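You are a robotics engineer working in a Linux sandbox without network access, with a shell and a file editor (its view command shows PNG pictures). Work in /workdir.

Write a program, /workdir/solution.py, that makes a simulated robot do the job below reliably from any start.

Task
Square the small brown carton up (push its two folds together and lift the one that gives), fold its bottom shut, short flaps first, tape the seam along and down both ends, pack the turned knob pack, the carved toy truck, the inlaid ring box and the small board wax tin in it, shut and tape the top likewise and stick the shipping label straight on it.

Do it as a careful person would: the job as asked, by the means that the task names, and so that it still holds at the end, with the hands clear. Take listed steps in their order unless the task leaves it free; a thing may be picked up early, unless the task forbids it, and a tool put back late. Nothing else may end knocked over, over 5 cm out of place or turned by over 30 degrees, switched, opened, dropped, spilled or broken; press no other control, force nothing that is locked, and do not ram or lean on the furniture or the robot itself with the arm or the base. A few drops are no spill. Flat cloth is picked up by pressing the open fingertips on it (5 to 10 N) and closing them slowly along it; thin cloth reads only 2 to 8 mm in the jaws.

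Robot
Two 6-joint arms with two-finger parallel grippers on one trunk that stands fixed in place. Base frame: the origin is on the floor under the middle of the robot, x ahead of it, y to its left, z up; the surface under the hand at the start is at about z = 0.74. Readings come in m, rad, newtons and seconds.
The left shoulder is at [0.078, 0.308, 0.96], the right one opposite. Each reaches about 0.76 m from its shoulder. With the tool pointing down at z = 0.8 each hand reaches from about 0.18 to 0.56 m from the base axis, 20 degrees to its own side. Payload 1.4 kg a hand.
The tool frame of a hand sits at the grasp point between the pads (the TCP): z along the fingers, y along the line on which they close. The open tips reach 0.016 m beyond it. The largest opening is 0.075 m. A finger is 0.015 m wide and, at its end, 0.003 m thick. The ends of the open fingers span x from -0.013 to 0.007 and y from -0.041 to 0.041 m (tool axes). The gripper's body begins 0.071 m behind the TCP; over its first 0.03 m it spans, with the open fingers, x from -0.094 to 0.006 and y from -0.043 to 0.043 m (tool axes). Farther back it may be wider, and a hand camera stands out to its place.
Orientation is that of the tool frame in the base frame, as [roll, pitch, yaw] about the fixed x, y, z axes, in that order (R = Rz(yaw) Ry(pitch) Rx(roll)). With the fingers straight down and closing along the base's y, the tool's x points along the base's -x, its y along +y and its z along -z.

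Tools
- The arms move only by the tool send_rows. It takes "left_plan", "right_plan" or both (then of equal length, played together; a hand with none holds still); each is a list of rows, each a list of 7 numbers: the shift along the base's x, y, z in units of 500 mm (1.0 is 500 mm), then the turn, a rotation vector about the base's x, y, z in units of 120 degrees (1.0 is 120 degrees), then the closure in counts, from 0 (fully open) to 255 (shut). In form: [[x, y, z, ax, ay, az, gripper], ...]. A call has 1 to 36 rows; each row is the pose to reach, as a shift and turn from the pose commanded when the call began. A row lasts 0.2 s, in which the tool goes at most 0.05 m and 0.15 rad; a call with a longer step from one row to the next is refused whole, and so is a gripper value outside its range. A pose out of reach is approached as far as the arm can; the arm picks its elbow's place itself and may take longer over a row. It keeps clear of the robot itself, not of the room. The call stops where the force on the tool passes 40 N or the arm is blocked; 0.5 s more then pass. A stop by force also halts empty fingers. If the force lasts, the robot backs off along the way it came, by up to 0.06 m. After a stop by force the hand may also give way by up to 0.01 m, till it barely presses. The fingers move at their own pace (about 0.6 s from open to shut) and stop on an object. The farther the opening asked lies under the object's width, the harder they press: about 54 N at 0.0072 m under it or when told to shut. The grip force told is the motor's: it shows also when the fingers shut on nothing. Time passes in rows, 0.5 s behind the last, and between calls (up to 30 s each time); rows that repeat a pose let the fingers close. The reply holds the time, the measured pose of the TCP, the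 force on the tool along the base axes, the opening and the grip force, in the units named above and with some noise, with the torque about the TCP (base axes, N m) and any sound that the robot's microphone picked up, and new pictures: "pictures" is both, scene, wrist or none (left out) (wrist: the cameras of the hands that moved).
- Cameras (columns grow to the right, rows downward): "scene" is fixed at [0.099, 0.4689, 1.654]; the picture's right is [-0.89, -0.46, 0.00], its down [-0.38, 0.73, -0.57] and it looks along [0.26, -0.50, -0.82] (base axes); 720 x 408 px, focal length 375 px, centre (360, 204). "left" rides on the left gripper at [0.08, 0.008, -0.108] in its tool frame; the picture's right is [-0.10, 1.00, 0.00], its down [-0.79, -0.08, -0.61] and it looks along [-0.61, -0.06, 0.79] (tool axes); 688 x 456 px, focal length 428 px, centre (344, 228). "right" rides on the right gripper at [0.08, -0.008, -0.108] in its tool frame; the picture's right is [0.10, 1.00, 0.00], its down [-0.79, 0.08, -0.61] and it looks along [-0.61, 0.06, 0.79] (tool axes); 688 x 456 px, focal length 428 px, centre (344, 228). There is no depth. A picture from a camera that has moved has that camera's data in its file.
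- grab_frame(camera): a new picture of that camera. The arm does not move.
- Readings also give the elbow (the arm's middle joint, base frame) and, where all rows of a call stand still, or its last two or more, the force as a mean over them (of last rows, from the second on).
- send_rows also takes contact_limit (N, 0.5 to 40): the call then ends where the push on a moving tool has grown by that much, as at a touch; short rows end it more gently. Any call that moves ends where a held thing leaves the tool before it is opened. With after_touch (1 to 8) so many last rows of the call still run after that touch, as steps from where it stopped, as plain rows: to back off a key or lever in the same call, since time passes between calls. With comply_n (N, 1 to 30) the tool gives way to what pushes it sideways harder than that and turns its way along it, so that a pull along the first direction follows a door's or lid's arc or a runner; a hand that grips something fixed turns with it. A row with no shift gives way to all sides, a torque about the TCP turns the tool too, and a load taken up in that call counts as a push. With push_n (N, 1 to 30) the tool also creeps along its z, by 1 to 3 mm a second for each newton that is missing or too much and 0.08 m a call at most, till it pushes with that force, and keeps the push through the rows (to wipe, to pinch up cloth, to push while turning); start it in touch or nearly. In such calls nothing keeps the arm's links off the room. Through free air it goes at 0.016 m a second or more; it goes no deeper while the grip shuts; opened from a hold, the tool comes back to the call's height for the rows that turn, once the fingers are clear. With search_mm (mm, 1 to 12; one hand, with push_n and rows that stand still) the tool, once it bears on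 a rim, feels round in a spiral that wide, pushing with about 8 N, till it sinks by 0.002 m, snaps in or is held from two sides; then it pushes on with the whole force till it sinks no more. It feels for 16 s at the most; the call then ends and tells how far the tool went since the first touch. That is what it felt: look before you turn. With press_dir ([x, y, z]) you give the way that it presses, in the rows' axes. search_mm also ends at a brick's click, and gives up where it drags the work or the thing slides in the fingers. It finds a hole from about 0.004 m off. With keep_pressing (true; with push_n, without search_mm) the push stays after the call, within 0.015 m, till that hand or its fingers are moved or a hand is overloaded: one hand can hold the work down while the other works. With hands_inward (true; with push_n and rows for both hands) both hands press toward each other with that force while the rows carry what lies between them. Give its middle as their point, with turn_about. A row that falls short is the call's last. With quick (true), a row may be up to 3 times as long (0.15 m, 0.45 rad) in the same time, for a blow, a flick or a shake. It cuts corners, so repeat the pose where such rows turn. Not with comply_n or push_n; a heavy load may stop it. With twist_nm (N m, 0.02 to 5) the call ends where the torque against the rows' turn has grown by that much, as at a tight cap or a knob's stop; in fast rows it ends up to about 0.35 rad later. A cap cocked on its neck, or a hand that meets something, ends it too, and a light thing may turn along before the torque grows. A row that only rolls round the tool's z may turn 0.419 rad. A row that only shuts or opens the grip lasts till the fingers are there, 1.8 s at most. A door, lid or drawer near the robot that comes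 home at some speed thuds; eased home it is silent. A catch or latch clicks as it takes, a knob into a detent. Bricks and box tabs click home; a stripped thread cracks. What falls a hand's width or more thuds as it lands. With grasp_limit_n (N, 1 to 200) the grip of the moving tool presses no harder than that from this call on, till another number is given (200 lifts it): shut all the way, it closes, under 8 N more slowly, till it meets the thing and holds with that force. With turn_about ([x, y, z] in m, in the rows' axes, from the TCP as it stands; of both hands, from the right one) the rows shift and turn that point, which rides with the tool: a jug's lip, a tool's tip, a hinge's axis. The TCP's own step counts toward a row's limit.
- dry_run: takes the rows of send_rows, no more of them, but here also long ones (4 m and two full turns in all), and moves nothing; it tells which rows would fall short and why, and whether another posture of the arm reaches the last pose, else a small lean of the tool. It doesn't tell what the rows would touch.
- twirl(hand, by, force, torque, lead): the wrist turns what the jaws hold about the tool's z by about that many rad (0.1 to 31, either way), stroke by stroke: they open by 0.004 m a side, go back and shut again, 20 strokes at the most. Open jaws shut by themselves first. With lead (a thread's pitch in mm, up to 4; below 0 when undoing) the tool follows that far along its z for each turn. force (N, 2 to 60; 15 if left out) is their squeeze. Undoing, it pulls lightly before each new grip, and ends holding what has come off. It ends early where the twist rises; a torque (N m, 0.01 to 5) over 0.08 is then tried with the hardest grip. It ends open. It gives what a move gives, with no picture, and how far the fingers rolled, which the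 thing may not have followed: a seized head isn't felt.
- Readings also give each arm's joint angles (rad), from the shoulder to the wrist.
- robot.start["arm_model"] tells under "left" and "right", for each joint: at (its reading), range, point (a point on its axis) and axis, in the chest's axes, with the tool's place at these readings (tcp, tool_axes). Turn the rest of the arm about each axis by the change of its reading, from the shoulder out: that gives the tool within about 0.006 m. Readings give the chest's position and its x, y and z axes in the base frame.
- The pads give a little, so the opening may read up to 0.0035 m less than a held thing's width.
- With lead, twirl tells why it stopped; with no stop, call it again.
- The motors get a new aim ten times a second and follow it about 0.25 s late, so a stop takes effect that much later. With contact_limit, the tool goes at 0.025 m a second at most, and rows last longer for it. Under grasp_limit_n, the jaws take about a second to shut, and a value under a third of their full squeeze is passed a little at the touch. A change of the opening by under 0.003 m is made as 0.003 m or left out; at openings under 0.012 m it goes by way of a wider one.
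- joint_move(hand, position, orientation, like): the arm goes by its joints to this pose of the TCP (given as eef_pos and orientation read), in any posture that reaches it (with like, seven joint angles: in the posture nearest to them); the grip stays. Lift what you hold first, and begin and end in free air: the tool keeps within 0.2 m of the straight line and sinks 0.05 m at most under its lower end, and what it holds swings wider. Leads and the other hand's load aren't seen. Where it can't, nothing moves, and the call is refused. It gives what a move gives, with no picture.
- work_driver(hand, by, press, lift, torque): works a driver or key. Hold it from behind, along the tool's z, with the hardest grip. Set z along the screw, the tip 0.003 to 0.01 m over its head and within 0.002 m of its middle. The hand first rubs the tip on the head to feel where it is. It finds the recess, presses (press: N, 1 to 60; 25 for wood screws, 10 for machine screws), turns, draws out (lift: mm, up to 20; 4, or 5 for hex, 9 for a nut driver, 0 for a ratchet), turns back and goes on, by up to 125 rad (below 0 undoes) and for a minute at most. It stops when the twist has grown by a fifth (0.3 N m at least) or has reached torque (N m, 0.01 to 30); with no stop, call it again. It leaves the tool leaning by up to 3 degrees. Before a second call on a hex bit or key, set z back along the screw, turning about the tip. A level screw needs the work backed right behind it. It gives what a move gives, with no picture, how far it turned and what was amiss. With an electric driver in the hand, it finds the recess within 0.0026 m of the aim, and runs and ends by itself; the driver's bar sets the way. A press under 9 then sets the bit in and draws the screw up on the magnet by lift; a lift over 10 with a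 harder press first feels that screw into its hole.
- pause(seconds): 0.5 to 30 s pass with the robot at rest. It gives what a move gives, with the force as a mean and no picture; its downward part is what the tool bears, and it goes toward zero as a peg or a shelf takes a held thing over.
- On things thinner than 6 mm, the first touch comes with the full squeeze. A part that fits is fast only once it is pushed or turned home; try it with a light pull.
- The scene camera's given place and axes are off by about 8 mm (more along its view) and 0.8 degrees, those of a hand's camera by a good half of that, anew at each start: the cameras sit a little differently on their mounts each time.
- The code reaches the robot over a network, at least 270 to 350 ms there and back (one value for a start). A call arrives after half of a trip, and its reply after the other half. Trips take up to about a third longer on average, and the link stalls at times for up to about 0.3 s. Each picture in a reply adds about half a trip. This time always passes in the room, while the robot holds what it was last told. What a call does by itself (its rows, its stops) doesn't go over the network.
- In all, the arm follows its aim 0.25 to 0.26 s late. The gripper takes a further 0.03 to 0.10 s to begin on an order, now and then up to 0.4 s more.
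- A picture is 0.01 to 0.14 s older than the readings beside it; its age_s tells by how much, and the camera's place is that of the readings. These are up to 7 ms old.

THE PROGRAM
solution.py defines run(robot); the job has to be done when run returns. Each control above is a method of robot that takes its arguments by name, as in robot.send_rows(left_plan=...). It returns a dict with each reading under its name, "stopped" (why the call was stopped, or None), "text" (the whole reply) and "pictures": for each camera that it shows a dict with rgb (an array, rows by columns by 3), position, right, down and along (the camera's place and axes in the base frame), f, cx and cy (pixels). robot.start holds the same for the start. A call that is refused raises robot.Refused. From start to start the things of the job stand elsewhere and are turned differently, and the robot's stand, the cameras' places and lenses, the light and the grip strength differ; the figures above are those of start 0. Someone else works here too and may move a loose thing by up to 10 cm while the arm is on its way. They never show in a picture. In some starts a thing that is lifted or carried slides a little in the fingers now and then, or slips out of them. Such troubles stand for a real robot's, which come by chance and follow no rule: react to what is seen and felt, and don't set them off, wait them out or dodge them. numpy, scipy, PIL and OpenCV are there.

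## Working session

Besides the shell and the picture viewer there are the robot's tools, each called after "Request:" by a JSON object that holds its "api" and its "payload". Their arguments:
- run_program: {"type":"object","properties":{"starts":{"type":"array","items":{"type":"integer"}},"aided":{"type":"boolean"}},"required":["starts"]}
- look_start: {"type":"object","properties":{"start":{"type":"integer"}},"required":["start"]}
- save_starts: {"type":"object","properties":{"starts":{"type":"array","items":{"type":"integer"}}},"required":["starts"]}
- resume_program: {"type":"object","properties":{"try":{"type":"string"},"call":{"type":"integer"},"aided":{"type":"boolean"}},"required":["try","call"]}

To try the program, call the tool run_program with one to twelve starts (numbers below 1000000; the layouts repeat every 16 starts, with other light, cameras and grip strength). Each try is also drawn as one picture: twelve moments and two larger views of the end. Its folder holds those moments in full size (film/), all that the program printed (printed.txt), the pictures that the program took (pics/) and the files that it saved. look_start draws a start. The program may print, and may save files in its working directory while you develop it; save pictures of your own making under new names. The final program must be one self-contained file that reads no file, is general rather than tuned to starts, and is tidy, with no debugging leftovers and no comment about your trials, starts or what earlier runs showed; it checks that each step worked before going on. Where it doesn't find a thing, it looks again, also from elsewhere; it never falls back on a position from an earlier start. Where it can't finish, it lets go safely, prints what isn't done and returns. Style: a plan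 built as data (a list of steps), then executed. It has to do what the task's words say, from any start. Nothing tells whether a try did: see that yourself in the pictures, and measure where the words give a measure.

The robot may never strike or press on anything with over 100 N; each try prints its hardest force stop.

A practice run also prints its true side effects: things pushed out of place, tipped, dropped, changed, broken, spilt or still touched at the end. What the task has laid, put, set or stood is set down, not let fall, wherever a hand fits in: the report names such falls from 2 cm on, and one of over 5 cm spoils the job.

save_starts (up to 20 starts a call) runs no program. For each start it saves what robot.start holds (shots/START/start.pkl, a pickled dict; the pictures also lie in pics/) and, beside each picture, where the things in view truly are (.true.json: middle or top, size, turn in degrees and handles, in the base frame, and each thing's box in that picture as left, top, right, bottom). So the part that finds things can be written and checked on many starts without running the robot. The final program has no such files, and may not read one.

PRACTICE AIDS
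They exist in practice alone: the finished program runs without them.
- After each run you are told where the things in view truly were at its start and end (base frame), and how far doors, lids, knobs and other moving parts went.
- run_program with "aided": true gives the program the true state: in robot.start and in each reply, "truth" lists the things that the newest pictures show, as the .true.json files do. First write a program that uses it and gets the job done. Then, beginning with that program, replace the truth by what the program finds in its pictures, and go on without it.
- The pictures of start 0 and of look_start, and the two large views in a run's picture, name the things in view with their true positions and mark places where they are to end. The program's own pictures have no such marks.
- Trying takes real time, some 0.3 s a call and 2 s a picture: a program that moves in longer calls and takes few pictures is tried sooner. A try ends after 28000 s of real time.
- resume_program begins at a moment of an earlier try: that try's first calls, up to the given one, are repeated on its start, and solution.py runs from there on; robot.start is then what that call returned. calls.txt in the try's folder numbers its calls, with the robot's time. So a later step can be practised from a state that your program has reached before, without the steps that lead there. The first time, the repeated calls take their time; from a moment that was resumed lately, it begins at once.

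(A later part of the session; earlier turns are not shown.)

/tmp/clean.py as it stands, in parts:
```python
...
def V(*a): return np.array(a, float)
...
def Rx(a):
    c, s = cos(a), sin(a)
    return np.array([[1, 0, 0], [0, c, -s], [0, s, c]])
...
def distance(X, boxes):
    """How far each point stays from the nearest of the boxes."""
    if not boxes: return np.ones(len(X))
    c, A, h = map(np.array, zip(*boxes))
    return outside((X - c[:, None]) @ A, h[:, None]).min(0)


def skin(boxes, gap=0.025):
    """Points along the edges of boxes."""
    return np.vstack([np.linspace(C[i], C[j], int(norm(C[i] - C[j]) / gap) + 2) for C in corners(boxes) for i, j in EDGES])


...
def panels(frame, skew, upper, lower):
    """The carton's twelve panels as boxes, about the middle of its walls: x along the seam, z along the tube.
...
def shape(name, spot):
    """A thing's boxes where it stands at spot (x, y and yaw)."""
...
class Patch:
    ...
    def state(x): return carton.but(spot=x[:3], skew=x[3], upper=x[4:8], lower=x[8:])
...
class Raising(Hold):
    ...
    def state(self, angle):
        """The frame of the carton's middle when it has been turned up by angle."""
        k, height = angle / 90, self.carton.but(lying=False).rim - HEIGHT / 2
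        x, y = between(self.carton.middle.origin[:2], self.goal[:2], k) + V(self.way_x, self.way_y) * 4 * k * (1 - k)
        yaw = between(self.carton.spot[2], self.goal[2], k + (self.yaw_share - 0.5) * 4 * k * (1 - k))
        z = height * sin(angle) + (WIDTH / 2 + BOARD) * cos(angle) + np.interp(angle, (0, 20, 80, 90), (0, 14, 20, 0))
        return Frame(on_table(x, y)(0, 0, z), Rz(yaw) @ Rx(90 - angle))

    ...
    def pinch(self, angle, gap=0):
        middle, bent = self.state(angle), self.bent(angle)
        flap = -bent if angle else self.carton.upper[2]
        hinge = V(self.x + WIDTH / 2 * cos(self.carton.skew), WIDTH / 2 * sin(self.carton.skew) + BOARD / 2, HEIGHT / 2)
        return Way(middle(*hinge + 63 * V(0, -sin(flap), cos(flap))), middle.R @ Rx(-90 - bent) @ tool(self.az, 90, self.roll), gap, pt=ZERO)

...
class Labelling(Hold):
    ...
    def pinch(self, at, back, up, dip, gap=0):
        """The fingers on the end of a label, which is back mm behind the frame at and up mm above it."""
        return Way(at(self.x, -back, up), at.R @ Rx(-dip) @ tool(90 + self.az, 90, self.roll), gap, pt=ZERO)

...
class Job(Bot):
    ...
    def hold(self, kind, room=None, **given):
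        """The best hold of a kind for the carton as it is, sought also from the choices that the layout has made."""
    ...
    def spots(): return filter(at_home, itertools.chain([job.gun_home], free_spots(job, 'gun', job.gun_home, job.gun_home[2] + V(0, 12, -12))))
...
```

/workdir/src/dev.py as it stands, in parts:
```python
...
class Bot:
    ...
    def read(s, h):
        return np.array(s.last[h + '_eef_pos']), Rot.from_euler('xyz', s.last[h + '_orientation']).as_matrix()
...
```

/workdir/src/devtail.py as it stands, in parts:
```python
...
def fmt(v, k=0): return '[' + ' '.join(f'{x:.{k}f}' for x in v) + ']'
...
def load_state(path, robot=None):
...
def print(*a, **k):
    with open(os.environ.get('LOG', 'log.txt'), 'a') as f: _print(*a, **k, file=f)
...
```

```bash
cd /workdir; ls runs/101_start65/pics | grep png | tr '\n' ' ' | cut -c1-2500; echo; ls runs/101_start75/pics | grep png | tr '\n' ' ' | cut -c1-2000; echo; ls runs/101_start75 runs/101_start75/film
```

```text
000_left.png 000_right.png 000_scene.png 003_scene.png 005_right.png 008_right.png 010_right.png 013_right.png 016_right.png 018_right.png 021_right.png 023_right.png 027_left.png 030_left.png 032_left.png 035_left.png 037_left.png 040_left.png 043_left.png 045_left.png 048_left.png 053_right.png 084_left.png 086_left.png 089_right.png 091_right.png 092_scene.png 107_left.png 110_left.png 112_right.png 114_right.png 115_scene.png 161_left.png 164_left.png 166_right.png 168_right.png 169_scene.png 183_left.png 185_left.png 187_right.png 189_right.png 190_scene.png 194_left.png 197_left.png 199_right.png 201_right.png 202_scene.png 206_left.png 209_left.png 211_right.png 213_right.png 214_scene.png 222_left.png 224_left.png 226_right.png 228_right.png 229_scene.png 233_left.png 235_left.png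 238_right.png 240_right.png 241_scene.png 245_left.png 247_left.png 249_right.png 252_right.png 253_scene.png 260_left.png 262_left.png 265_right.png 267_right.png 268_scene.png 272_left.png 274_left.png 276_right.png 279_right.png 280_scene.png 284_left.png 286_left.png 288_right.png 290_right.png 291_scene.png 298_left.png 300_left.png 302_right.png 305_right.png 306_scene.png 310_left.png 312_left.png 314_right.png 316_right.png 317_scene.png 321_left.png 323_left.png 325_right.png 327_right.png 328_scene.png 335_left.png 337_left.png 339_right.png 343_right.png 344_scene.png 348_left.png 351_left.png 353_right.png 355_right.png 356_scene.png 360_left.png 363_left.png 365_right.png 367_right.png 368_scene.png 375_left.png 377_left.png 379_right.png 381_right.png 382_scene.png 386_left.png 388_left.png 390_right.png 392_right.png 393_scene.png 397_left.png 399_left.png 401_right.png 403_right.png 404_scene.png 

000_left.png 000_right.png 000_scene.png 003_scene.png 005_right.png 008_right.png 011_right.png 013_right.png 016_right.png 020_right.png 022_right.png 026_right.png 030_left.png 032_left.png 036_left.png 039_left.png 041_left.png 044_left.png 046_left.png 049_left.png 051_left.png 056_left.png 085_left.png 088_left.png 090_right.png 092_right.png 093_scene.png 142_left.png 145_left.png 148_right.png 150_right.png 151_scene.png 164_left.png 166_left.png 168_right.png 170_right.png 171_scene.png 175_left.png 178_left.png 180_right.png 182_right.png 183_scene.png 187_left.png 190_left.png 192_right.png 194_right.png 195_scene.png 203_left.png 205_left.png 207_right.png 209_right.png 210_scene.png 214_left.png 216_left.png 218_right.png 222_right.png 223_scene.png 236_left.png 238_left.png 240_right.png 242_right.png 244_scene.png 248_left.png 251_left.png 253_right.png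 255_scene.png 259_left.png 261_left.png 263_right.png 265_right.png 266_scene.png 279_left.png 281_left.png 283_right.png 285_right.png 286_scene.png 290_left.png 292_left.png 294_right.png 296_right.png 297_scene.png 301_left.png 303_left.png 305_right.png 307_right.png 308_scene.png 318_left.png 322_left.png 324_right.png 326_right.png 327_scene.png 338_left.png 340_left.png 342_right.png 345_right.png 346_scene.png 

runs/101_start75:
calls.txt
fail.pkl
film
film.png
log.txt
pics
printed.txt
s1.pkl
s2.pkl
s3.pkl
solution.py

runs/101_start75/film:
00_0s.png
01_38s.png
02_84s.png
03_171s.png
04_237s.png
05_325s.png
06_401s.png
07_518s.png
08_609s.png
09_714s.png
10_793s.png
11_836s.png
```

```bash
cd /workdir; cat > /tmp/mont.py <<'E'
import sys,cv2,numpy as np
fs=sys.argv[2:]; n=int(sys.argv[1]); ims=[cv2.resize(cv2.imread(f),(640,400),interpolation=cv2.INTER_AREA) for f in fs]
while len(ims)%n: ims.append(ims[0]*0)
cv2.imwrite('/workdir/pics/a.png',np.vstack([np.hstack(ims[k:k+n]) for k in range(0,len(ims),n)]))
E
cp /tmp/mont.py tools/mont.py; python3 tools/mont.py 3 runs/101_start65/pics/{169_scene,190_scene,187_right}.png runs/101_start75/pics/{151_scene,171_scene,168_right}.png
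```

```text
(no output)
```

View /workdir/pics/a.png

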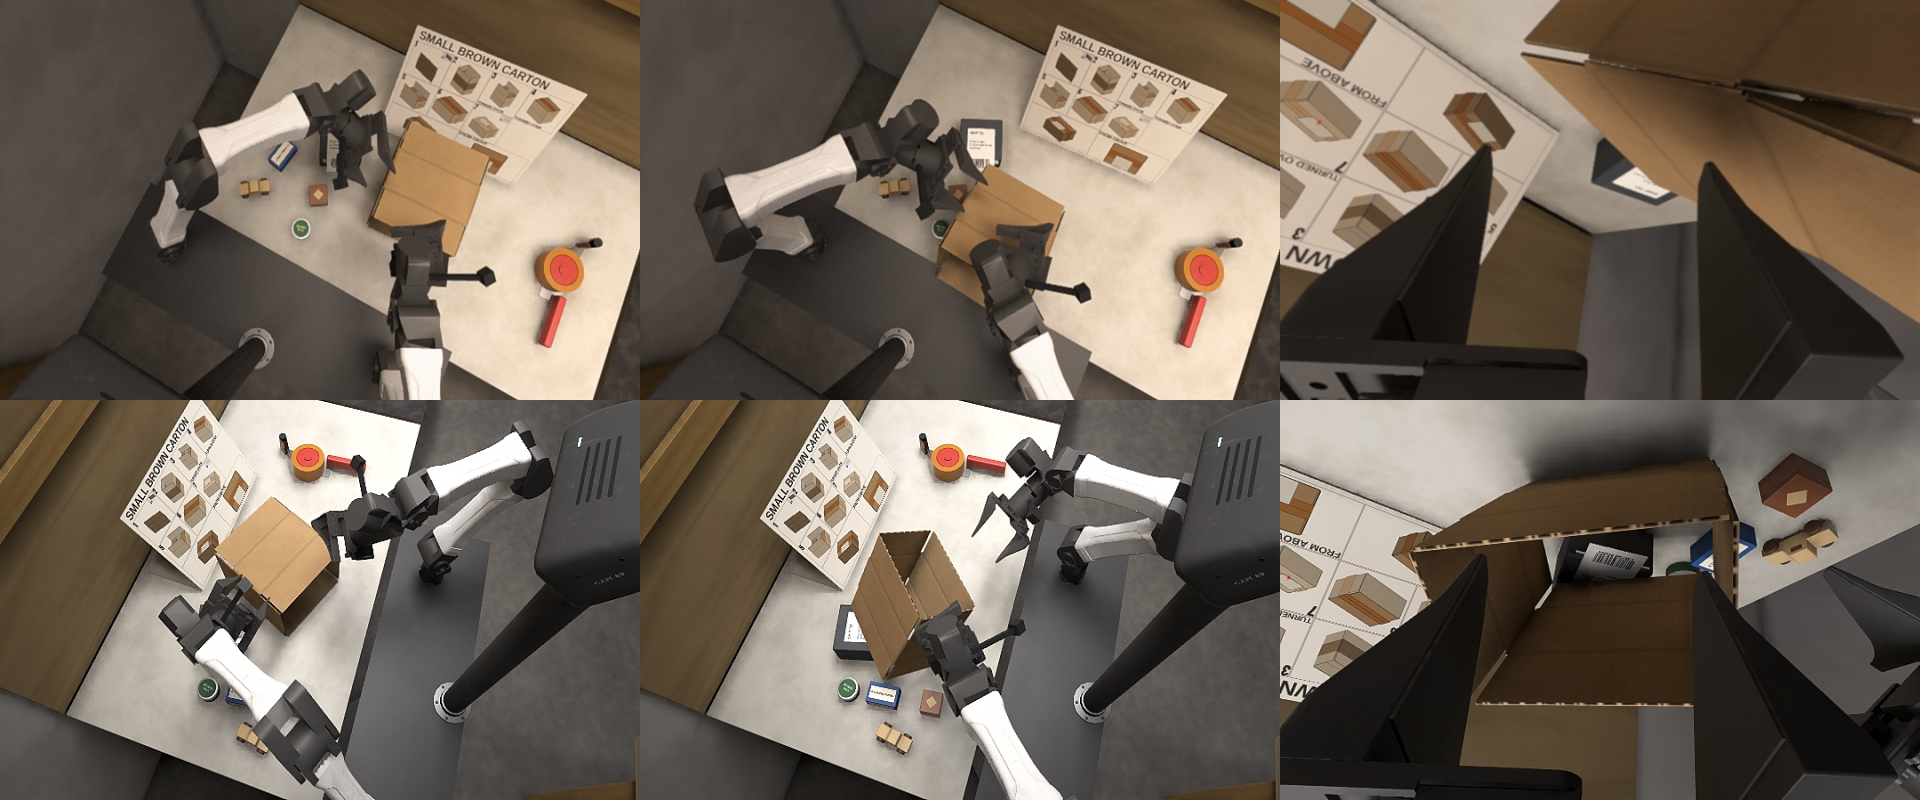

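```bash
cd /workdir; cat tools/L.py; cat fin/g_job.py; cat fin/z_plan.py
```

```text
import glob,sys,os
TOOLS=1;sys.path.insert(0,'/workdir/tools')
exec(''.join(open(f).read() for f in sorted(glob.glob('/workdir/fin/*.py'))+['/workdir/src/devtail.py']))
def save(ims,cols,scale=1,name='a'):
    ims=[cv2.resize(np.ascontiguousarray(i),None,fx=scale,fy=scale,interpolation=cv2.INTER_AREA) for i in ims];h=max(i.shape[0] for i in ims);w=max(i.shape[1] for i in ims)
    S=np.zeros((h*-(-len(ims)//cols),w*cols,3),'uint8')
    for k,i in enumerate(ims):S[k//cols*h:k//cols*h+i.shape[0],k%cols*w:k%cols*w+i.shape[1]]=i
    cv2.imwrite(f'/workdir/pics/{name}.png',S[...,::-1])
def drawn(v,boxes,im=None,col=(255,0,255)):
    im=v.rgb.copy() if im is None else im;m,n=outline(v,boxes,0.004)
    if len(m):
        for u in v.px(on_edges(corners(boxes),m)):
            x,y=np.round(u).astype(int)
            if 0<=y<im.shape[0] and 0<=x<im.shape[1]:im[y,x]=col
    return im
def views_of(run,job,first=0,last=1e9):
    """Views rebuilt from a run's pictures (the other arm is taken to be at rest)."""
    import json,types
    out=[];ref={}
    for f in sorted(glob.glob(f'/workdir/runs/{run}/pics/*.png'),key=lambda f:int(os.path.basename(f).split('_')[0])):
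        if not first<=int(os.path.basename(f).split('_')[0])<=last: continue
        j=json.load(open(f[:-4]+'.json'));cam=f[:-4].split('_')[-1];j['rgb']=cv2.imread(f)[...,::-1].copy()
        arms={h:types.SimpleNamespace(q_read=REST[h].solve(h)[0],gap=75) for h in HANDS};v=View(cam,j,arms)
        if cam in HANDS:
            R=v.R@camera_axes(cam).T;v.arms[cam]=(ik(cam,v.p-R@CAMERA_AT[cam],R)[0],0.075)
        out.append(job.eyes.refresh(v))
    return out
# ---------------------------------------------------------------- the job's state

REST = {'left': Way(V(0.26, 0.40, 0.99), tool(25, 10), pt=ZERO), 'right': Way(V(0.26, -0.44, 0.99), tool(-30, 10), pt=ZERO)}
CAMERA_AT = {hand: V(0.08, 0.008 * SIDE[hand], -0.108) for hand in HANDS}


def camera_axes(hand):
    """A hand camera's right, down and along in the tool frame, as columns."""
    along, down = unit((-0.61, -0.06 * SIDE[hand], 0.79)), V(-0.79, -0.08 * SIDE[hand], -0.61)
    right = unit(np.cross(down, along))
    return np.c_[right, np.cross(along, right), along]


def watching(hand, eye, target, roll):
    """The waypoint that puts a hand's camera at eye, with target above the fingers in its picture."""
    along = unit(target - eye); down = rotv(along * rad(roll)) @ unit(np.cross(along, np.cross(V(1, 0, 0), along)))
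    R = np.c_[np.cross(down, along), down, along] @ Rx(-13) @ camera_axes(hand).T
    return Way(eye, R, 75, pt=CAMERA_AT[hand])


class Job(Bot):
    """The robot, its cameras and what it knows of the table."""

    def __init__(self, robot):
        super().__init__(robot)
        self.carton, self.spots = None, {}      # spots: x, y and yaw of each thing that stands on the table
        self.doubts = []                        # other states that the carton may be in, until it has been seen
        self.layout, self.gun_home = None, None
        self.missed = []                        # the hands and waypoints of grasps that came to nothing
        self.holding = {}                       # by hand: the thing in it, the grip, and the spot that it was taken from

    def boxes(self, *without):
        """What stands on the table, as boxes."""
        things = [box for name, spot in self.spots.items() if name not in without for box in shape(name, spot)]
        return things + [box for carton in (self.carton, *self.doubts) if 'carton' not in without for box in carton.boxes()]

    def room(self, *without): return Room(self.boxes(*without), self.near, {hand: arm.offset for hand, arm in self.arms.items()}, self.missed)

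    def expect(self, carton, *otherwise):
        """Notes the state that the carton is about to be brought into. It may stay as it is, or end otherwise."""
        self.carton, self.doubts = carton, [self.carton, *otherwise]

    def rest(self, *hands, boxes=None):
        """Takes hands to their resting places; where the way of one is barred, the other one first."""
        def back(hand):
            if norm(self.arms[hand].goal(ZERO).p - REST[hand].p) > 0.03: self.travel(hand, REST[hand], boxes or self.boxes())

        for hand in hands or HANDS:
            try:
                back(hand)
            except NoWay:
                back(OTHER[hand])
                back(hand)

    def hold(self, kind, room=None, **given):
        """The best hold of a kind for the carton as it is, sought also from the choices that the layout has made."""
        tried = []
        for start in [(), *(hold.choices for _, hold in self.layout.holds() if type(hold) is kind)]:
            tried.append(kind.suited(room or self.room('carton'), start, **{'carton': self.carton, **given}))
            if tried[-1].left_over < 1: break
        best = min(tried, key=lambda hold: hold.left_over)
        self.log_hold(best)
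        return best

    def withdraw(self, ways, **options):
        """Moves the hands towards their waypoints as far as they reach with ease."""
        for hand, way in ways.items():
            arm, own_room = self.arms[hand], self.own_room(hand)
            for p in np.linspace(way.p, arm.goal(way.pt).p, 9):
                ways[hand] = way.but(p=p)
                q, margin = ways[hand].solve(hand)
                if min(margin + 0.03, *to_limits(q - arm.offset)) > 0.04 and own_room(q) > min(0.003, own_room(arm.q) - 0.002): break
        return self.move(ways, **{'step': 18, **options})

    def freedom(self, hand, way):
        """How far an arm at a waypoint would be from the other arm."""
        arm, other = self.arms[hand], self.arms[OTHER[hand]]
        return apart(*balls(hand, way.solve(hand)[0] - arm.offset), *balls(other.hand, other.q - other.offset))

    def go(self, hand, way, boxes=None, **options):
        """Takes a hand to a waypoint, the other one making way where it has to."""
        if self.freedom(hand, way) > 0.005:
            with contextlib.suppress(NoWay): return self.travel(hand, way, boxes or self.boxes(), **options)
        self.rest(OTHER[hand])
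        self.travel(hand, way, boxes or self.boxes(), **options)

    def gather(self, ways):
        """Takes the hands to their waypoints, first the one whose place is the freer, or else the other one."""
        order = sorted(ways, key=lambda hand: -self.freedom(hand, ways[hand]))
        try:
            self.go(order[0], ways[order[0]])
            for hand in order[1:]: self.travel(hand, ways[hand], self.boxes())
        except NoWay:
            self.rest()
            for hand in order[::-1]: self.travel(hand, ways[hand], self.boxes())
        self.settle(*ways)

    def viewpoints(self, hand, targets, boxes, reach, sides):
        """One viewpoint on each target, in postures that differ as much as they can, in a short order.

        sides gives for the first targets from about which way they are to be seen.
        """
        points, own_room, chosen = hand_points(0.075), self.own_room(hand), []
        for target, side in itertools.zip_longest(targets, sides):
            fine = []
            for spread in np.linspace(0.1, 0.5, 600 if side is None else 2000):
                slant = unit(V(*self.rng.normal(size=2) * 0.55, 1) if side is None else unit(side) + self.rng.normal(size=3) * spread)
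                way = watching(hand, target + slant * self.rng.uniform(*reach), target, self.rng.uniform(-180, 180))
                q, margin = way.solve(hand)
                ordinary = slant[2] > 0.6 and abs(q[4] - math.pi / 2) < 0.9 and margin > 0.2 and chain(hand, q)[2][3:, 0].min() > 0.14
                if ordinary and own_room(q) > 0.02 and clearance(hand, q, points, boxes) > 0.035:
                    unlike = [norm((q - c) * V(1.5, 1.5, 1.5, 1, 1, 0.6)) for c, _ in chosen] or [-norm(q - self.arms[hand].q)]
                    fine.append((min(unlike), q, way))
                    if len(fine) == (25 if side is None else 6): break
            if fine: chosen.append(max(fine, key=lambda f: f[0])[1:])
        q = self.arms[hand].q
        while chosen:
            q, way = chosen.pop(int(np.argmin([abs(c - q).max() for c, _ in chosen])))
            yield way

    def tour(self, hand, targets, boxes, reach=(0.27, 0.42), sides=()):
        """Takes a hand's picture of each target that it can get a view of."""
        for way in self.viewpoints(hand, targets, boxes, reach, sides):
            try: self.travel(hand, way, boxes)
            except Trouble: continue
            yield self.eyes.look(hand)

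    def spot_of(self, name, views, near=None, witnesses=1):
        """Where at least so many of the views show a thing, or None. What has a colour like its own is left out of them."""
        alike = ('carton', 'leaflet', 'gun', 'toy truck', 'ring box') if name in ('toy truck', 'ring box') else ()
        spot, seen = locate(name, views, self.boxes(name, *{'carton', *self.spots} - {*alike}), near)
        return spot if len({patch.view for patch in seen}) >= witnesses else None

    def note(self, name, spot):
        """Keeps a thing's new spot, at the one of its like turns that is nearest to the old; gives how far it moved."""
        old = self.spots[name]
        self.spots[name] = V(*spot[:2], old[2] + wrap(spot[2] - old[2], SYMMETRY[name]))
        return norm(spot[:2] - old[:2])

    def find(self, name):
        """Looks for a thing that is not where it was, ever wider about that place."""
        self.rest()
        last, views = on_table(*self.spots[name]), [self.eyes.look('scene')]
        hand = 'left' if last.origin[1] > -0.1 else 'right'
        for spread in (30, 80, 150):
            views += self.tour(hand, [last(*self.rng.normal(size=2) * spread) for _ in range(2)], self.boxes() + UNEXPLORED[:1])
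            spot = self.spot_of(name, views)
            if spot is not None: return self.note(name, spot)
            hand = OTHER[hand] if abs(last.origin[1]) < 0.25 else hand
        raise Trouble(f'the {name} is not to be seen')

    def see_carton(self, *hands):
        """Looks at the carton from the scene camera and with the hands, and brings its state up to date. Gives the views."""
        views = []
        for _ in range(3):
            for hand in hands or HANDS:
                middle, sides = corners(self.carton.boxes()[::3]).mean((0, 1)), [self.carton.frame.along(0, SIDE[hand], 1.1)]
                views += self.tour(hand, [middle] * 2, self.boxes(), (0.33, 0.45), () if self.carton.lying else sides)
            views.append(self.eyes.look('scene'))
            carton, share = seen_carton(views, (self.carton, *self.doubts))
            self.log(carton, share, views)
            if share > 0.5:
                self.carton, self.doubts = carton, []
                return views
            self.rest(*hands)
        raise Trouble('the carton is not to be seen as it should be')


UNEXPLORED = [(V(0.5, 0, TABLE), LEVEL, V(0.4, 1, 0.09)), (V(0.86, -0.3, TABLE), LEVEL, V(0.3, 0.4, 0.4)),
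              (V(0.4, 0.9, 1), LEVEL, V(1, 0.33, 1)), (V(0.4, -1, 1), LEVEL, V(1, 0.28, 1))]
OVERVIEW = {'left': [(0.27, 0.2), (0.5, 0.25), (0.52, 0.05)], 'right': [(0.45, -0.5), (0.64, -0.3), (0.24, -0.35)]}
CARTON_MARKS = {'left': [(-70, -70), (-70, 70), (-40, 0), (0, -60), (0, 60), (-70, 0)],
                'right': [(-50, -70), (-50, 70), (200, -70), (200, 70), (75, 0), (150, 0)]}


def survey(job):
    """Looks at the table from many postures, and calibrates arms and cameras on the flat carton."""
    first = [job.eyes.refresh(View(camera, job.robot.start['pictures'][camera], job.arms)) for camera in ('scene', 'right')]
    job.rest(boxes=UNEXPLORED)
    views = [job.eyes.look('scene')]
    spot = flat_carton(first + views)
    for hand in ('right', 'left'):
        views += job.tour(hand, [V(x, y, TABLE) for x, y in OVERVIEW[hand]], UNEXPLORED, (0.36, 0.48))
        if spot is None: spot = flat_carton(views)
        if spot is None: raise Trouble('the flat carton is not to be seen')
        views += job.tour(hand, [on_table(*spot)(*mark) for mark in CARTON_MARKS[hand]], UNEXPLORED)
        job.rest(hand, boxes=UNEXPLORED)
    job.carton, share = job.eyes.calibrate(views, spot, (50, 45, 30, 18, 10, 6))
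    job.log(job.carton, share, views)
    if share < 0.5: raise Trouble('the pictures of the flat carton do not agree')
    job.near, job.sides = table_edges(views)
    for name in ('feeder', 'leaflet', 'gun', *GOODS):
        hand = 'right' if name in ('leaflet', 'gun') else 'left'
        for witnesses in (2, 2, 2, 1):
            spot = feeder(views) if name == 'feeder' else leaflet(views, job.boxes()) if name == 'leaflet' else job.spot_of(name, views, None, witnesses)
            if spot is not None: break
            views += job.tour(hand, [V(x, y, TABLE) + job.rng.normal(size=3) * V(0.06, 0.06, 0) for x, y in OVERVIEW[hand]], UNEXPLORED)
        else:
            raise Trouble(f'the {name} is not to be seen')
        job.spots[name] = spot
    job.gun_home = job.spots['gun']

# ---------------------------------------------------------------- the plan

def sealing(end):
    return [(f'fold the short {end} flaps', fold_short),
            (f'fold the long {end} flaps', fold_long),
            (f'tape the {end}', tape)]


PLAN = [('look the table over', survey),
        ('choose where to work', arrange),
        ('square the carton up', square),
        ('stand it bottom up', stand_up),
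        *sealing('bottom'),
        ('lay it on its side', lay_down),
        ('stand it on its bottom', stand_up),
        *[(f'pack the {name}', pack, name) for name in GOODS],
        *sealing('top'),
        ('make way to the label', make_way_to_label),
        ('stick the label on', label),
        ('press the label down', press_label),
        ('put the tape gun back', return_gun),
        ('take the hands clear', Job.rest)]
TRIES = 5


def let_go(job):
    """Draws both hands back from the work, and sets down what they hold."""
    for hand, arm in job.arms.items():
        arm.reset()
        if 1 < arm.gap < 10: job.move({hand: Way(gap=30)}, hold=2)
    job.withdraw({hand: arm.goal().back(0 if arm.holds() else 25, 45) for hand, arm in job.arms.items()}, step=10)
    for hand, arm in job.arms.items():
        if arm.holds(): set_down(job, hand)
    if job.layout: job.rest()


def succeeds(job, step, *args):
    try:
        step(job, *args)
    except (Trouble, job.robot.Refused) as trouble:
        job.trouble = str(trouble)
        job.log_text(f'TROUBLE #{job.n} {step.__name__}: {trouble}')
        return False
    return True


def work(job, step, *args):
    """Does a step of the plan. After trouble it lets go, looks at the carton afresh and tries again."""
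    for _ in range(TRIES):
        if not job.doubts and succeeds(job, step, *args): return True
        succeeds(job, let_go)
        if job.layout: succeeds(job, Job.see_carton)
    return False


def run(robot):
    job = Job(robot)
    for k, (what, *step) in enumerate(PLAN):
        if not work(job, *step):
            print(f'Could not {what}: {job.trouble}. Not done:', '; '.join(later for later, *_ in PLAN[k:]))
            return
    print('The carton is packed, taped and labelled.')
```

```bash
cd /workdir; cat fin/b_bot.py
```

```text
# ---------------------------------------------------------------- moving

class Way:
    """A waypoint: the tool point pt at p, the tool turned to R, the fingers gap mm open, exerting the force F at pt.

    None keeps what is. With joints, the way there is straight in joint angles rather than in space.
    """

    def __init__(self, p=None, R=None, gap=None, F=ZERO, pt=TIP, joints=False):
        self.p, self.R, self.gap, self.F, self.pt, self.joints = p, R, gap, V(*F), pt, joints

    def but(self, **changes):
        other = copy.copy(self); vars(other).update(changes)
        return other

    def back(self, mm, up=0):
        """The same, drawn back along the tool and raised, without force."""
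        return self.but(p=self.p + (UP * up - self.R[:, 2] * mm) / 1000, F=ZERO)

    def solve(self, hand): return ik(hand, self.p - self.R @ self.pt, self.R)


def joint_way(hand, q, gap=None): return Way(*fk(hand, q), gap, pt=ZERO, joints=True)


class Arm:
    """One arm: where it is meant to be, and the aim that puts it there in spite of soft joints and friction."""
    adrift = False                      # whether the robot's command may differ from the one last sent

    def __init__(self, hand, reply):
        self.hand = hand
        self.offset = np.zeros(6)       # true joint angles less the readings
        self.take(reply); self.reset(); self.release()
        self.opening = 75 if self.gap > 70 else 0

    def take(self, reply):
        self.read = V(*reply[self.hand + '_eef_pos']), Rotation.from_euler('xyz', reply[self.hand + '_orientation']).as_matrix()
        self.q_read = ik(self.hand, *self.read)[0]
        self.gap = reply[self.hand + '_finger_gap'] * 1000

    def reset(self):
        self.sent, self.q = self.read, self.q_read + self.offset
        self.slip, self.trim, self.push = np.zeros((3, 6))

    def release(self):
        self.load = None                # where a held weight acts, in the tool frame, and that weight
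        self.held = np.zeros((0, 3))    # points on a held thing, in the tool frame

    def holds(self): return self.load is not None and self.gap > 10

    def pose(self, pt=TIP):
        p, R = fk(self.hand, self.q_read + self.offset)
        return p + R @ pt, R

    def goal(self, pt=TIP):
        p, R = fk(self.hand, self.q)
        return Way(p + R @ pt, R, pt=pt)

    def give(self, q, pt, F): return jacobian(self.hand, q, pt).T @ F / STIFF

    def exerts(self, pt=TIP):
        """The force that the hand exerts at pt, from how far the joints trail their aim."""
        q = self.q_read + self.offset
        trail = ik(self.hand, *self.sent)[0] - self.q_read - self.slip * DRAG
        if self.load: trail -= self.give(q, self.load[0], UP * self.load[1])
        return np.linalg.lstsq(jacobian(self.hand, q, pt).T / (STIFF * DRAG)[:, None], trail / DRAG, rcond=None)[0]

    def solve(self, p, R, pt):
        q = ik(self.hand, p - R @ pt, R)[0]
        if norm(fk(self.hand, q)[0] + R @ pt - p) > 1e-4 or to_limits(q - self.offset).min() < -0.03:
            raise Trouble(f'the {self.hand} arm cannot reach {np.round(p, 3)}')
        return q

    def ends(self, way):
        now = self.goal(way.pt)
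        return now.p, now.R, now.p if way.p is None else way.p, now.R if way.R is None else way.R

    def count(self, way, step, turn):
        p0, R0, p1, R1 = self.ends(way)
        joints = abs(self.solve(p1, R1, way.pt) - self.q).max()
        return math.ceil(max(norm(p1 - p0) * 1000 / step, norm(logR(R1 @ R0.T)) / turn, joints / turn, 1) - 1e-6)

    def rows(self, way, n):
        p0, R0, p1, R1 = self.ends(way); turn = logR(R1 @ R0.T)
        q0, q1 = self.q, self.solve(p1, R1, way.pt)
        push0, push1 = self.push, self.give(q1, way.pt, way.F)
        if way.gap is not None: self.opening = way.gap
        rows = []
        for k in np.arange(1, n + 1) / n:
            q = q0 + (q1 - q0) * k if way.joints else self.solve(p0 + (p1 - p0) * k, rotv(turn * k) @ R0, way.pt)
            self.slip = np.clip(self.slip + (q - self.q) / 0.003, -1, 1)
            self.trim = self.trim * np.exp(-abs(q - self.q) / 0.015)
            self.q, self.push = q, push0 + (push1 - push0) * k
            aim = q - self.offset + self.slip * DRAG + self.push + self.trim
            if self.load: aim += self.give(q, self.load[0], UP * self.load[1])
            rows.append((*fk(self.hand, np.clip(aim, Q_LOW + 0.008, Q_HIGH - 0.008)), counts(self.opening)))
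        return rows


def clearance(hand, q, points, boxes):
    """How far an arm, with these points in its tool frame, stays from the table and the boxes."""
    p, R = fk(hand, q); P = p + points @ R.T
    return min(P[:, 2].min() - TABLE, distance(P, boxes).min(), arm_room(hand, q, boxes).min())


class Bot:
    """Both arms, and the calls that move them."""

    def __init__(self, robot):
        self.robot, self.reply = robot, robot.start
        self.arms = {hand: Arm(hand, robot.start) for hand in HANDS}
        self.left, self.right = self.arms.values()
        self.rng, self.heard = np.random.default_rng(0), ''
        self.near, self.sides = 0.35, (-0.6, 0.3)       # the table's near edge (x), and its right and left edges (y)

    def call(self, name, **args):
        self.reply = getattr(self.robot, name)(**args)
        if 'left_eef_pos' in self.reply:
            for arm in self.arms.values(): arm.take(self.reply)
        self.heard += ''.join(line for line in self.reply.get('text', '').splitlines() if line.startswith('heard'))
        if self.reply.get('stopped'):
            for hand, arm in self.arms.items():
                arm.reset(); arm.adrift = False
                if f'({hand} hand): the held thing left' in self.reply['stopped']: arm.release()
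        return self.reply

    def realign(self):
        """Rows are relative, so an arm whose rows have fallen short is told its pose anew."""
        for arm in filter(lambda arm: arm.adrift, self.arms.values()):
            with contextlib.suppress(self.robot.Refused):
                self.call('joint_move', hand=arm.hand, position=arm.sent[0].tolist(), like=list(self.reply[arm.hand + '_joint angles']),
                          orientation=Rotation.from_matrix(arm.sent[1]).as_euler('xyz').tolist())
                arm.adrift = False

    def own_room(self, hand):
        """A function of an arm's posture: how far the robot reckons it to be from its body and from the other arm."""
        other = balls(OTHER[hand], ik(OTHER[hand], *self.arms[OTHER[hand]].sent)[0])

        def room(q):
            X, r = balls(hand, q - self.arms[hand].offset)
            return min(leeway(hand, X, r), apart(X, r, *other))
        return room

    def move(self, ways, step=30, turn=0.12, hold=0, **options):
        """Plays each hand's waypoints together, in rows of step mm. False where the robot stopped them."""
        ways = {self.arms[h]: w if isinstance(w, list) else [w] for h, w in ways.items()}
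        rows, before = {a: [] for a in ways}, {a: dict(vars(a)) for a in ways}
        try:
            for k in range(max(map(len, ways.values()))):
                now = {a: w[k] for a, w in ways.items() if k < len(w)}
                n = max(a.count(w, step, turn) for a, w in now.items())
                for a in ways: rows[a] += a.rows(now[a], n) if a in now else rows[a][-1:] * n
        except Trouble:
            for a in ways: vars(a).update(before[a])
            raise
        short = [{a: (*a.sent, 0) for a in ways}]
        for row in zip(*rows.values()):
            pairs = {a: (p0, R0, p - p0, logR(R @ R0.T), grip) for (a, (p0, R0, _)), (p, R, grip) in zip(short[-1].items(), row)}
            n = math.ceil(max(max(norm(d) / 0.048, norm(t) / 0.145, 0.001) for _, _, d, t, _ in pairs.values()))
            short += [{a: (p + d * j / n, rotv(t * j / n) @ R, grip) for a, (p, R, d, t, grip) in pairs.items()} for j in range(1, n + 1)]
        short = short[1:] + short[-1:] * hold
        for k in range(0, len(short), 36):
            part = short[k:k + 36]
            plans = {a.hand + '_plan': [[*map(float, (p - a.sent[0]) / 0.5), *map(float, logR(R @ a.sent[1].T) / rad(120)), grip]
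                                        for p, R, grip in (row[a] for row in part)] for a in ways}
            self.call('send_rows', **plans, **options)
            if self.reply['stopped']: return False
            if 'out of reach' in self.reply['text']:
                for a in ways: a.reset(); a.adrift = True
                self.realign()
                return False
            for a in ways: a.sent = part[-1][a][:2]
        return True

    def play(self, ways, **options):
        """Like move, where the work cannot go on after a stop."""
        if not self.move(ways, **options) and self.reply['stopped']: raise Trouble(self.reply['stopped'].split(';')[0])

    def settle(self, *hands, within=1.5, tries=2):
        """Takes out what is left between goal and readings, in free air."""
        for _ in range(tries):
            off = [a for a in map(self.arms.get, hands) if norm(a.pose()[0] - a.goal().p) > within / 1000]
            if not off: return
            for a in off:
                miss = a.q - a.q_read - a.offset
                miss *= abs(miss) > 0.002
                slip = np.where(miss == 0, a.slip, np.sign(miss))
                a.trim, a.slip = a.trim + miss * (0.5 + 0.5 * (slip * a.slip > 0.5)), slip
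            self.move({a.hand: Way() for a in off}, hold=1)

    def route(self, hand, goal, gap, boxes, wanted):
        """Joint postures that lead a hand to the posture goal, clear of the boxes and of the other arm.

        What the hand holds stays over the table.
        """
        arm, own_room = self.arms[hand], self.own_room(hand)
        points = np.vstack([hand_points(gap / 1000), hand_points(arm.gap / 1000)[:len(FINGER)], arm.held])
        ends = [(fk(hand, q), V(clearance(hand, q, points, boxes) - 0.004, own_room(q) - 0.002)) for q in (arm.q, goal)]

        def free(q):
            p = fk(hand, q)[0]
            need = np.min([(wanted, wanted - 0.015)] + [have + 0.15 * norm(p - p0) for (p0, _), have in ends], 0)
            over_table = not arm.load or p[0] > min(self.near + 0.06, *(p0[0] - 0.01 for (p0, _), _ in ends))
            return over_table and own_room(q) > need[1] and clearance(hand, q, points, boxes) > need[0]

        def open_between(a, b): return all(map(free, np.linspace(a, b, int(abs(b - a).max() / 0.045) + 3)[1:-1]))

        def shortened(path):
            k = next(k for k in range(len(path) - 1, 0, -1) if k == 1 or open_between(path[0], path[k]))
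            return [path[k]] + (shortened(path[k:]) if k + 1 < len(path) else [])

        def guesses(k):
            """Postures about k from the ends of the way, or that far above it."""
            (p, R), _ = ends[self.rng.integers(2)]
            q, margin = ik(hand, p + (UP - R[:, 2] * self.rng.uniform() + self.rng.normal(size=3) * 0.5) * k, rotv(self.rng.normal(size=3) * k * 2) @ R)
            yield arm.q + (goal - arm.q) * np.clip(self.rng.uniform(-0.3, 1.3), 0, 1) + V(0, -2.2, self.rng.uniform(-1, 1), 0, 0, 0) * k
            if margin > 0.08: yield from (q, q + (goal - arm.q) * self.rng.uniform(-0.6, 0.6) * (self.rng.random(6) < 0.5))

        if open_between(arm.q, goal): return [goal]
        trees = [[arm.q]], [[goal]]     # the free paths from each end
        for spread in np.linspace(0.02, 0.3, 300):
            for q in guesses(spread * self.rng.uniform(0.3, 1.5)):
                if to_limits(q - arm.offset).min() < 0.06 or not free(q): continue
                reached = []
                for paths in trees:
                    nearest = sorted(paths, key=lambda path: norm((path[-1] - q) * V(1, 1, 1, 0.6, 0.6, 0.4)))[:2]
                    path = next((path for path in nearest if open_between(path[-1], q)), None)
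                    if path: paths.append(path + [q]); reached.append(path)
                if len(reached) == 2: return shortened(reached[0] + [q] + reached[1][::-1])
        raise NoWay(f'the {hand} hand finds no free way')

    def travel(self, hand, way, boxes, turn=0.13):
        """Takes a hand through free air to a waypoint, or as near to it as the robot lets it."""
        arm = self.arms[hand]; gap = arm.opening if way.gap is None else way.gap
        options = {} if arm.load else {'grasp_limit_n': FULL_SQUEEZE}
        for wanted in (0.025, 0.04, 0.055):
            path = self.route(hand, arm.solve(way.p, way.R, way.pt), gap, boxes, wanted)
            if self.move({hand: [joint_way(hand, q, gap) for q in path]}, step=45, turn=turn, hold=1, **options): return self.realign()
            if self.reply['stopped']: break
            if norm(arm.pose(way.pt)[0] - way.p) < 0.015: return
        raise Trouble(f'the {hand} hand was stopped on its way')
```

```bash
cd /workdir; cat > /tmp/r1.py <<'E'
exec(open('/workdir/tools/L.py').read())
for r in sorted(glob.glob('runs/101_start*')):
    if not os.path.exists(r+'/s3.pkl'): continue
    job=load_state(r+'/s3.pkl'); job.log_hold=lambda h:None
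    if not job.carton.lying: continue
    h=job.hold(Raising,goal=job.layout.standing)
    fb=shape('feeder',job.spots['feeder']); t=[v for k,v in job.T.items() if 'feeder' in k or 'label' in k]
    out=[]
    for sag in (0,10,20):
        ds=[]
        for a in range(0,91,10):
            m=h.state(a); p=h.pinch(a).p; Rs=m.R@Rx(sag)@m.R.T
            P=skin(panels(m,h.carton.skew,h.carton.upper,h.carton.lower),0.02); P=p+(P-p)@Rs.T
            ds.append(distance(P,fb).min()*1000)
        out.append(f'{min(ds):.0f}@{10*np.argmin(ds)}')
    print(r[5:],fmt(job.spots['feeder']*V(1000,1000,1)),[fmt(V(*x['centre'])*1000) for x in t],out,f'{h.left_over:.1f}')
E
python3 /tmp/r1.py
```

```text
101_start58 [581 81 -125] ['[592 81 815]', '[613 66 777]'] ['39@60', '18@70', '5@80'] 0.0
101_start60 [496 95 -119] ['[503 93 815]', '[526 81 777]'] ['25@70', '5@80', '-10@80'] 0.0
101_start61 [506 -5 -61] ['[509 12 815]', '[531 25 777]'] ['24@60', '12@40', '-15@90'] 0.6
101_start62 [492 175 -102] ['[497 173 815]', '[523 168 777]'] ['107@70', '81@80', '52@80'] 0.0
101_start64 [599 47 -102] ['[594 43 815]', '[619 38 777]'] ['29@60', '17@70', '-0@80'] 0.0
101_start65 [462 20 -65] ['[474 21 815]', '[497 31 777]'] ['-1@70', '-10@80', '-14@90'] 1.2
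101_start67 [482 -6 -88] ['[488 -11 815]', '[514 -10 777]'] ['11@70', '-14@80', '-15@90'] 2.6
101_start69 [518 83 -101] ['[520 82 815]', '[545 77 777]'] ['21@70', '5@80', '-8@80'] 0.0
101_start70 [523 61 -110] ['[529 71 815]', '[554 63 777]'] ['11@70', '-7@80', '-15@90'] 0.0
101_start71 [637 109 -66] ['[640 112 815]', '[664 123 777]'] ['65@10', '59@20', '48@30'] 0.0
101_start72 [628 28 -103] ['[639 31 815]', '[665 26 777]'] ['39@60', '27@70', '6@80'] 0.0
101_start75 [256 269 0] ['[544 -16 815]', '[569 -10 777]'] ['208@90', '198@90', '191@90'] 0.0
```

```bash
cd /workdir; sed -n 325,465p runs/101_start60/log.txt | cut -c1-200
```

```text
#567 r[71 10 37] F[-1 -0 1] g63 
#568 r[52 5 236] F[-0 -0 1] g63 
  see #573 [416 -128 -38] 0.80 n3 sk90 [5 0 3 3] err[-1 -1 2]1
12 pack the wax tin #573 cpu1 real1568 m299 lW=88 c[465 -68 792]-39/90
  ShortFolding 41 38 18 0 -25 21 -3 -15 -108 12 | 0.7
  [-5 -6] [0.2 0.1] [-0 1];  [14 12] [1.1 1.2] [0 3] 14 16;  [28 42] [1.0 0.5] [1 -6] 27 43;  [46 68] [0.7 0.6] [-2 -10] 44 67;  [59 82] [0.7 0.7] [-5 -12] 56 79;  [72 93] [0.7 0.9] [-7 -13] 68 88;  [
13 fold the short top flaps #603 cpu3 real1633 m299 
  LongFolding -1 51 35 18 -77 39 -2 -57 | 0.1
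  [-5 -5] [-0.2 -0.2] [6 0] 92 87;  [15 13] [0.8 1.0] [-1 1] 13 15 92 87;  [38 27] [0.6 0.9] [-1 3] 26 35 92 87;  [58 42] [0.6 0.8] [-4 2] 39 53 92 88;  [72 58] [0.8 0.7] [-5 -1] 53 68 92 88;  [82 73]
14 fold the long top flaps #628 cpu1 real1690 m299 
#641 r[252 -429 70] F[0 0 -0] g55 bt=45 ft=49 lt=92 lW=88 rt=88 c[467 -68 792]-38/90
#642 r[253 -420 26] F[-0 0 -0] g55 
#643 r[253 -420 26] F[-0 0 -0] g22 
#644 r[254 -419 78] F[-0 -0 0] g22 
  Taping 84 40.40 -64 29 -25 52 -43 29 -44 | 0.4
#646 l[-65 1 170] F[-0 0 0] 
#649 r[161 20 258] F[1 2 1] g22 
  #650 NOTE stopped in row 8 (left hand): the force on the tool passed its limit at 40 N (the readings []
#650 l[-65 -0 114] F[0 0 0] g40 bt=85 ft=85 lt=92 lW=88 rt=90 c[468 -68 792]-39/90
  TROUBLE #650 tape: stopped in row 8 (left hand): the force on the tool passed its limit at 40 N (the readings are from after the stop)
#651 l[-81 1 171] F[-1 0 2] g40 r[163 20 298] F[-0 -1 -2] g22 bt=47 ft=50 lt=92 lW=88 rt=88 c[468 -68 792]-39/90
#654 r[260 -416 59] F[2 1 0] g22 
#655 r[251 -415 19] F[2 1 1] g22 
#656 r[253 -423 21] F[2 1 0] g22 
#657 r[251 -426 32] F[2 1 3] g22 
#658 r[249 -424 33] F[3 0 3] g55 
#659 r[256 -424 108] F[3 0 0] g55 
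  see #671 [418 -128 -39] 0.66 n5 sk90 [49 84 52 84] err[-2 -1 2]0
#685 r[257 -435 90] F[3 0 0] g55 
#686 r[249 -441 51] F[3 0 0] g55 
#687 r[254 -440 52] F[3 1 0] g55 
#688 r[260 -423 49] F[3 0 1] g55 
#689 r[260 -421 32] F[2 0 1] 
#690 r[260 -427 118] F[3 -0 1] 
#701 r[262 -433 89] F[3 0 -0] g55 
#702 r[255 -438 51] F[2 0 1] g55 
#703 r[257 -435 52] F[3 0 1] g55 
#704 r[265 -420 48] F[2 0 1] g55 
#705 r[264 -418 31] F[2 0 1] 
#706 r[264 -424 118] F[3 -0 1] 
#717 r[258 -433 89] F[3 0 0] g55 
#718 r[251 -440 50] F[3 0 1] g55 
#719 r[253 -437 53] F[3 0 0] g55 
#720 r[261 -421 49] F[3 0 1] g55 
#721 r[261 -418 31] F[2 0 1] 
#722 r[259 -424 117] F[3 -0 1] 
  TROUBLE #730 tape: the gun cannot be picked up
#731 l[-458 309 295] F[0 0 1] r[140 -375 256] F[2 -1 -2] 
  see #742 [417 -129 -39] 0.67 n5 sk90 [49 84 50 84] err[-1 -3 2]0
  gun #742 0.1 r10[374 -570 46][377 -564 65]
  gun #751 0.1 r10[374 -571 46][377 -564 65]
#755 r[255 -439 73] F[1 -0 -2] g55 
#756 r[253 -445 53] F[1 -0 -2] g55 
#757 r[253 -447 28] F[1 -0 -1] g55 
#758 r[253 -447 28] F[1 -0 -2] g22 
#759 r[254 -447 81] F[1 -1 -2] g22 
#761 r[280 -433 42] F[1 -0 -3] g22 
#762 r[276 -436 20] F[1 -0 -2] g22 
#763 r[276 -436 21] F[1 -0 -2] g22 
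#764 r[275 -432 28] F[1 -0 -3] g22 
#765 r[274 -432 27] F[1 -0 -2] g55 
#766 r[273 -428 88] F[1 -0 -1] g55 
#777 r[275 -425 75] F[1 0 -2] g55 
#778 r[274 -424 51] F[1 0 -2] g55 
#779 r[273 -423 51] F[1 0 -2] g55 
#780 r[271 -415 29] F[1 0 -2] g55 
#781 r[271 -415 27] F[1 0 -1] g22 
#782 r[272 -414 78] F[1 -0 -1] g22 
  Taping 83 40.53 -66 30 -18 52 -43 30 -43 | 0.6
#784 l[-67 1 168] F[0 -0 -0] 
#785 l[-64 -0 172] F[0 -0 -1] 
#788 r[158 20 256] F[-0 -1 2] g22 
#789 r[157 20 257] F[-1 -1 3] g22 
#790 l[-74 -1 105] F[1 0 -14] g40 bt=90 ft=90 lt=92 lW=88 rt=92 c[467 -68 792]-39/90
#791 r[126 -0 56] F[-6 0 1] g22 l[-74 -1 105] F[3 0 -16] g40  heard: rip
#792 r[126 2 84] F[-6 -1 2] g22  heard: rip
#793 r[127 -0 92] F[-5 -1 2] g22 
#794 r[127 -0 96] F[-5 -1 2] g22 
#795 r[122 1 104] F[-4 -0 1] g22  heard: rip
#796 r[115 2 110] F[-3 0 0] g22 
#797 r[78 -6 109] F[1 1 -6] g22 l[-75 -1 104] F[1 0 -16] g40  heard: rip
#798 r[58 -8 110] F[-0 1 -5] g22  heard: rip
#799 l[-70 -0 125] F[-0 0 1] g40 bt=90 ft=90 lt=92 lW=88 rt=91 c[467 -68 792]-39/90
#800 l[-25 53 103] F[0 -0 -15] 
#801 r[-90 -9 113] F[3 4 -8] g22  heard: rip, rip, rip
#802 r[-126 -1 88] F[1 2 -1] g22 
#803 r[-110 -3 91] F[8 3 -3] g22 l[-28 51 101] F[-3 0 -15] bt=90 ft=90 lt=92 lW=88 rt=91 c[468 -68 792]-39/90 heard: rip
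#804 r[-110 -2 57] F[7 2 -2] g22  heard: rip
#805 r[-115 2 57] F[7 4 -4] g22  heard: snap
#806 r[-136 -3 53] F[2 5 -5] g22 l[-25 52 103] F[0 0 -16] 
#807 l[-21 56 153] F[0 -0 0] bt=90 ft=90 lt=92 lW=88 rt=91 c[466 -64 792]-38/90
#809 r[-136 -2 165] F[2 4 -4] g22 
#812 r[274 -418 42] F[1 1 -2] g22 
#813 r[269 -413 18] F[1 0 -1] g22 
#814 r[269 -412 17] F[0 0 -1] g22 
#815 r[269 -413 27] F[1 0 -2] g22 
#816 r[267 -413 26] F[1 0 -1] g55 
#817 r[271 -418 88] F[1 -0 -1] g55 
  see #826 [418 -126 -38] 0.79 n5 sk90 [90 90 90 90] err[-0 -2 2]-0
  tape [0.66 0.64 0.64 0.65 0.63] bt=90 ft=90 lt=92 lW=88 rt=91 c[466 -64 792]-38/90
15 tape the top #826 cpu10 real2089 m299 bt=90 ft=90 lt=92 lW=88 rt=91 c[466 -64 792]-38/90
16 make way to the label #826 cpu1 real2089 m299 
  Labelling -1 -11 18 33 129 18 92 | 0.1
  label [498 98 -118] 0.70
#833 l[-154 219 91] F[1 0 0] g36 
#834 l[-131 216 87] F[1 -0 -0] g36 
#835 l[-115 218 78] F[1 0 0] g36 
#836 l[-117 216 78] F[1 0 -0] g36 
#837 l[-132 215 84] F[1 0 -0] 
  gap 0.30
#838 l[-137 215 158] F[2 -0 -0] 
#841 l[6 1 192] F[2 -1 -1] bt=90 ft=90 lt=92 lW=88 rt=91 c[466 -67 792]-39/90
#842 l[7 -2 193] F[1 -0 0] 
  hang [4.9 11.3 -3.2 2.8 -3.2] 0.79 4.0
#848 l[6 -11 193] F[2 -1 -1] 
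  hang [9.1 -1.1 5.6 -0.9 -1.3] 0.73 2.0
#853 l[-54 -12 127] F[1 -0 -1] bt=90 ft=90 lt=92 lW=88 rt=90 c[466 -67 792]-39/90
#856 r[25 1 122] F[0 1 -1] bt=90 ft=90 lt=92 lW=88 rt=90 c[471 -58 792]-39/90
#857 r[24 -2 104] F[0 1 -5] 
  #858 NOTE stopped in row 17 (left hand): the force on the tool passed its limit at 40 N (the reading []
#858 l[-115 41 152] F[0 0 0] g11 bt=90 ft=90 lt=92 lW=88 rt=91 c[473 -61 792]-39/90
#859 l[-86 1 137] F[1 -1 -0] g14 
#860 r[25 -3 133] F[0 0 1] 
  gaps {'0.3': 21}
17 stick the label on #861 cpu2 real2190 m299 bt=90 ft=90 lt=92 lW=88 rt=91 c[473 -61 792]-39/90
  see #866 [425 -122 -39] 0.89 n3 sk90 [90 90 90 90] err[1 -1 2]0
  TROUBLE #866 press_label: the label is not to be seen on the carton
  see #878 [424 -122 -39] 0.71 n5 sk90 [90 90 90 90] err[1 -1 2]-0
  see #883 [425 -124 -40] 0.68 n3 sk90 [90 90 90 90] err[3 -2 2]-1
  TROUBLE #883 press_label: the label is not to be seen on the carton
  see #895 [422 -121 -40] 0.78 n5 sk90 [90 90 90 90] err[-1 -2 2]-1
  see #900 [426 -123 -39] 0.80 n3 sk90 [90 90 90 90] err[3 -2 2]-0
  TROUBLE #900 press_label: the label is not to be seen on the carton
  see #912 [422 -121 -39] 0.85 n5 sk90 [90 90 90 90] err[-2 -2 2]0
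  see #917 [425 -123 -40] 0.94 n3 sk90 [90 90 90 90] err[2 -2 2]-1
  TROUBLE #917 press_label: the label is not to be seen on the carton
  see #929 [426 -122 -39] 0.81 n5 sk90 [90 90 90 90] err[1 -0 2]0
  see #934 [427 -124 -39] 0.87 n3 sk90 [90 90 90 90] err[4 -1 2]0
  TROUBLE #934 press_label: the label is not to be seen on the carton
  see #946 [424 -122 -39] 0.68 n5 sk90 [90 90 90 90] err[0 -2 2]-0
FAILED 18 press the label down #946: the label is not to be seen on the carton
```

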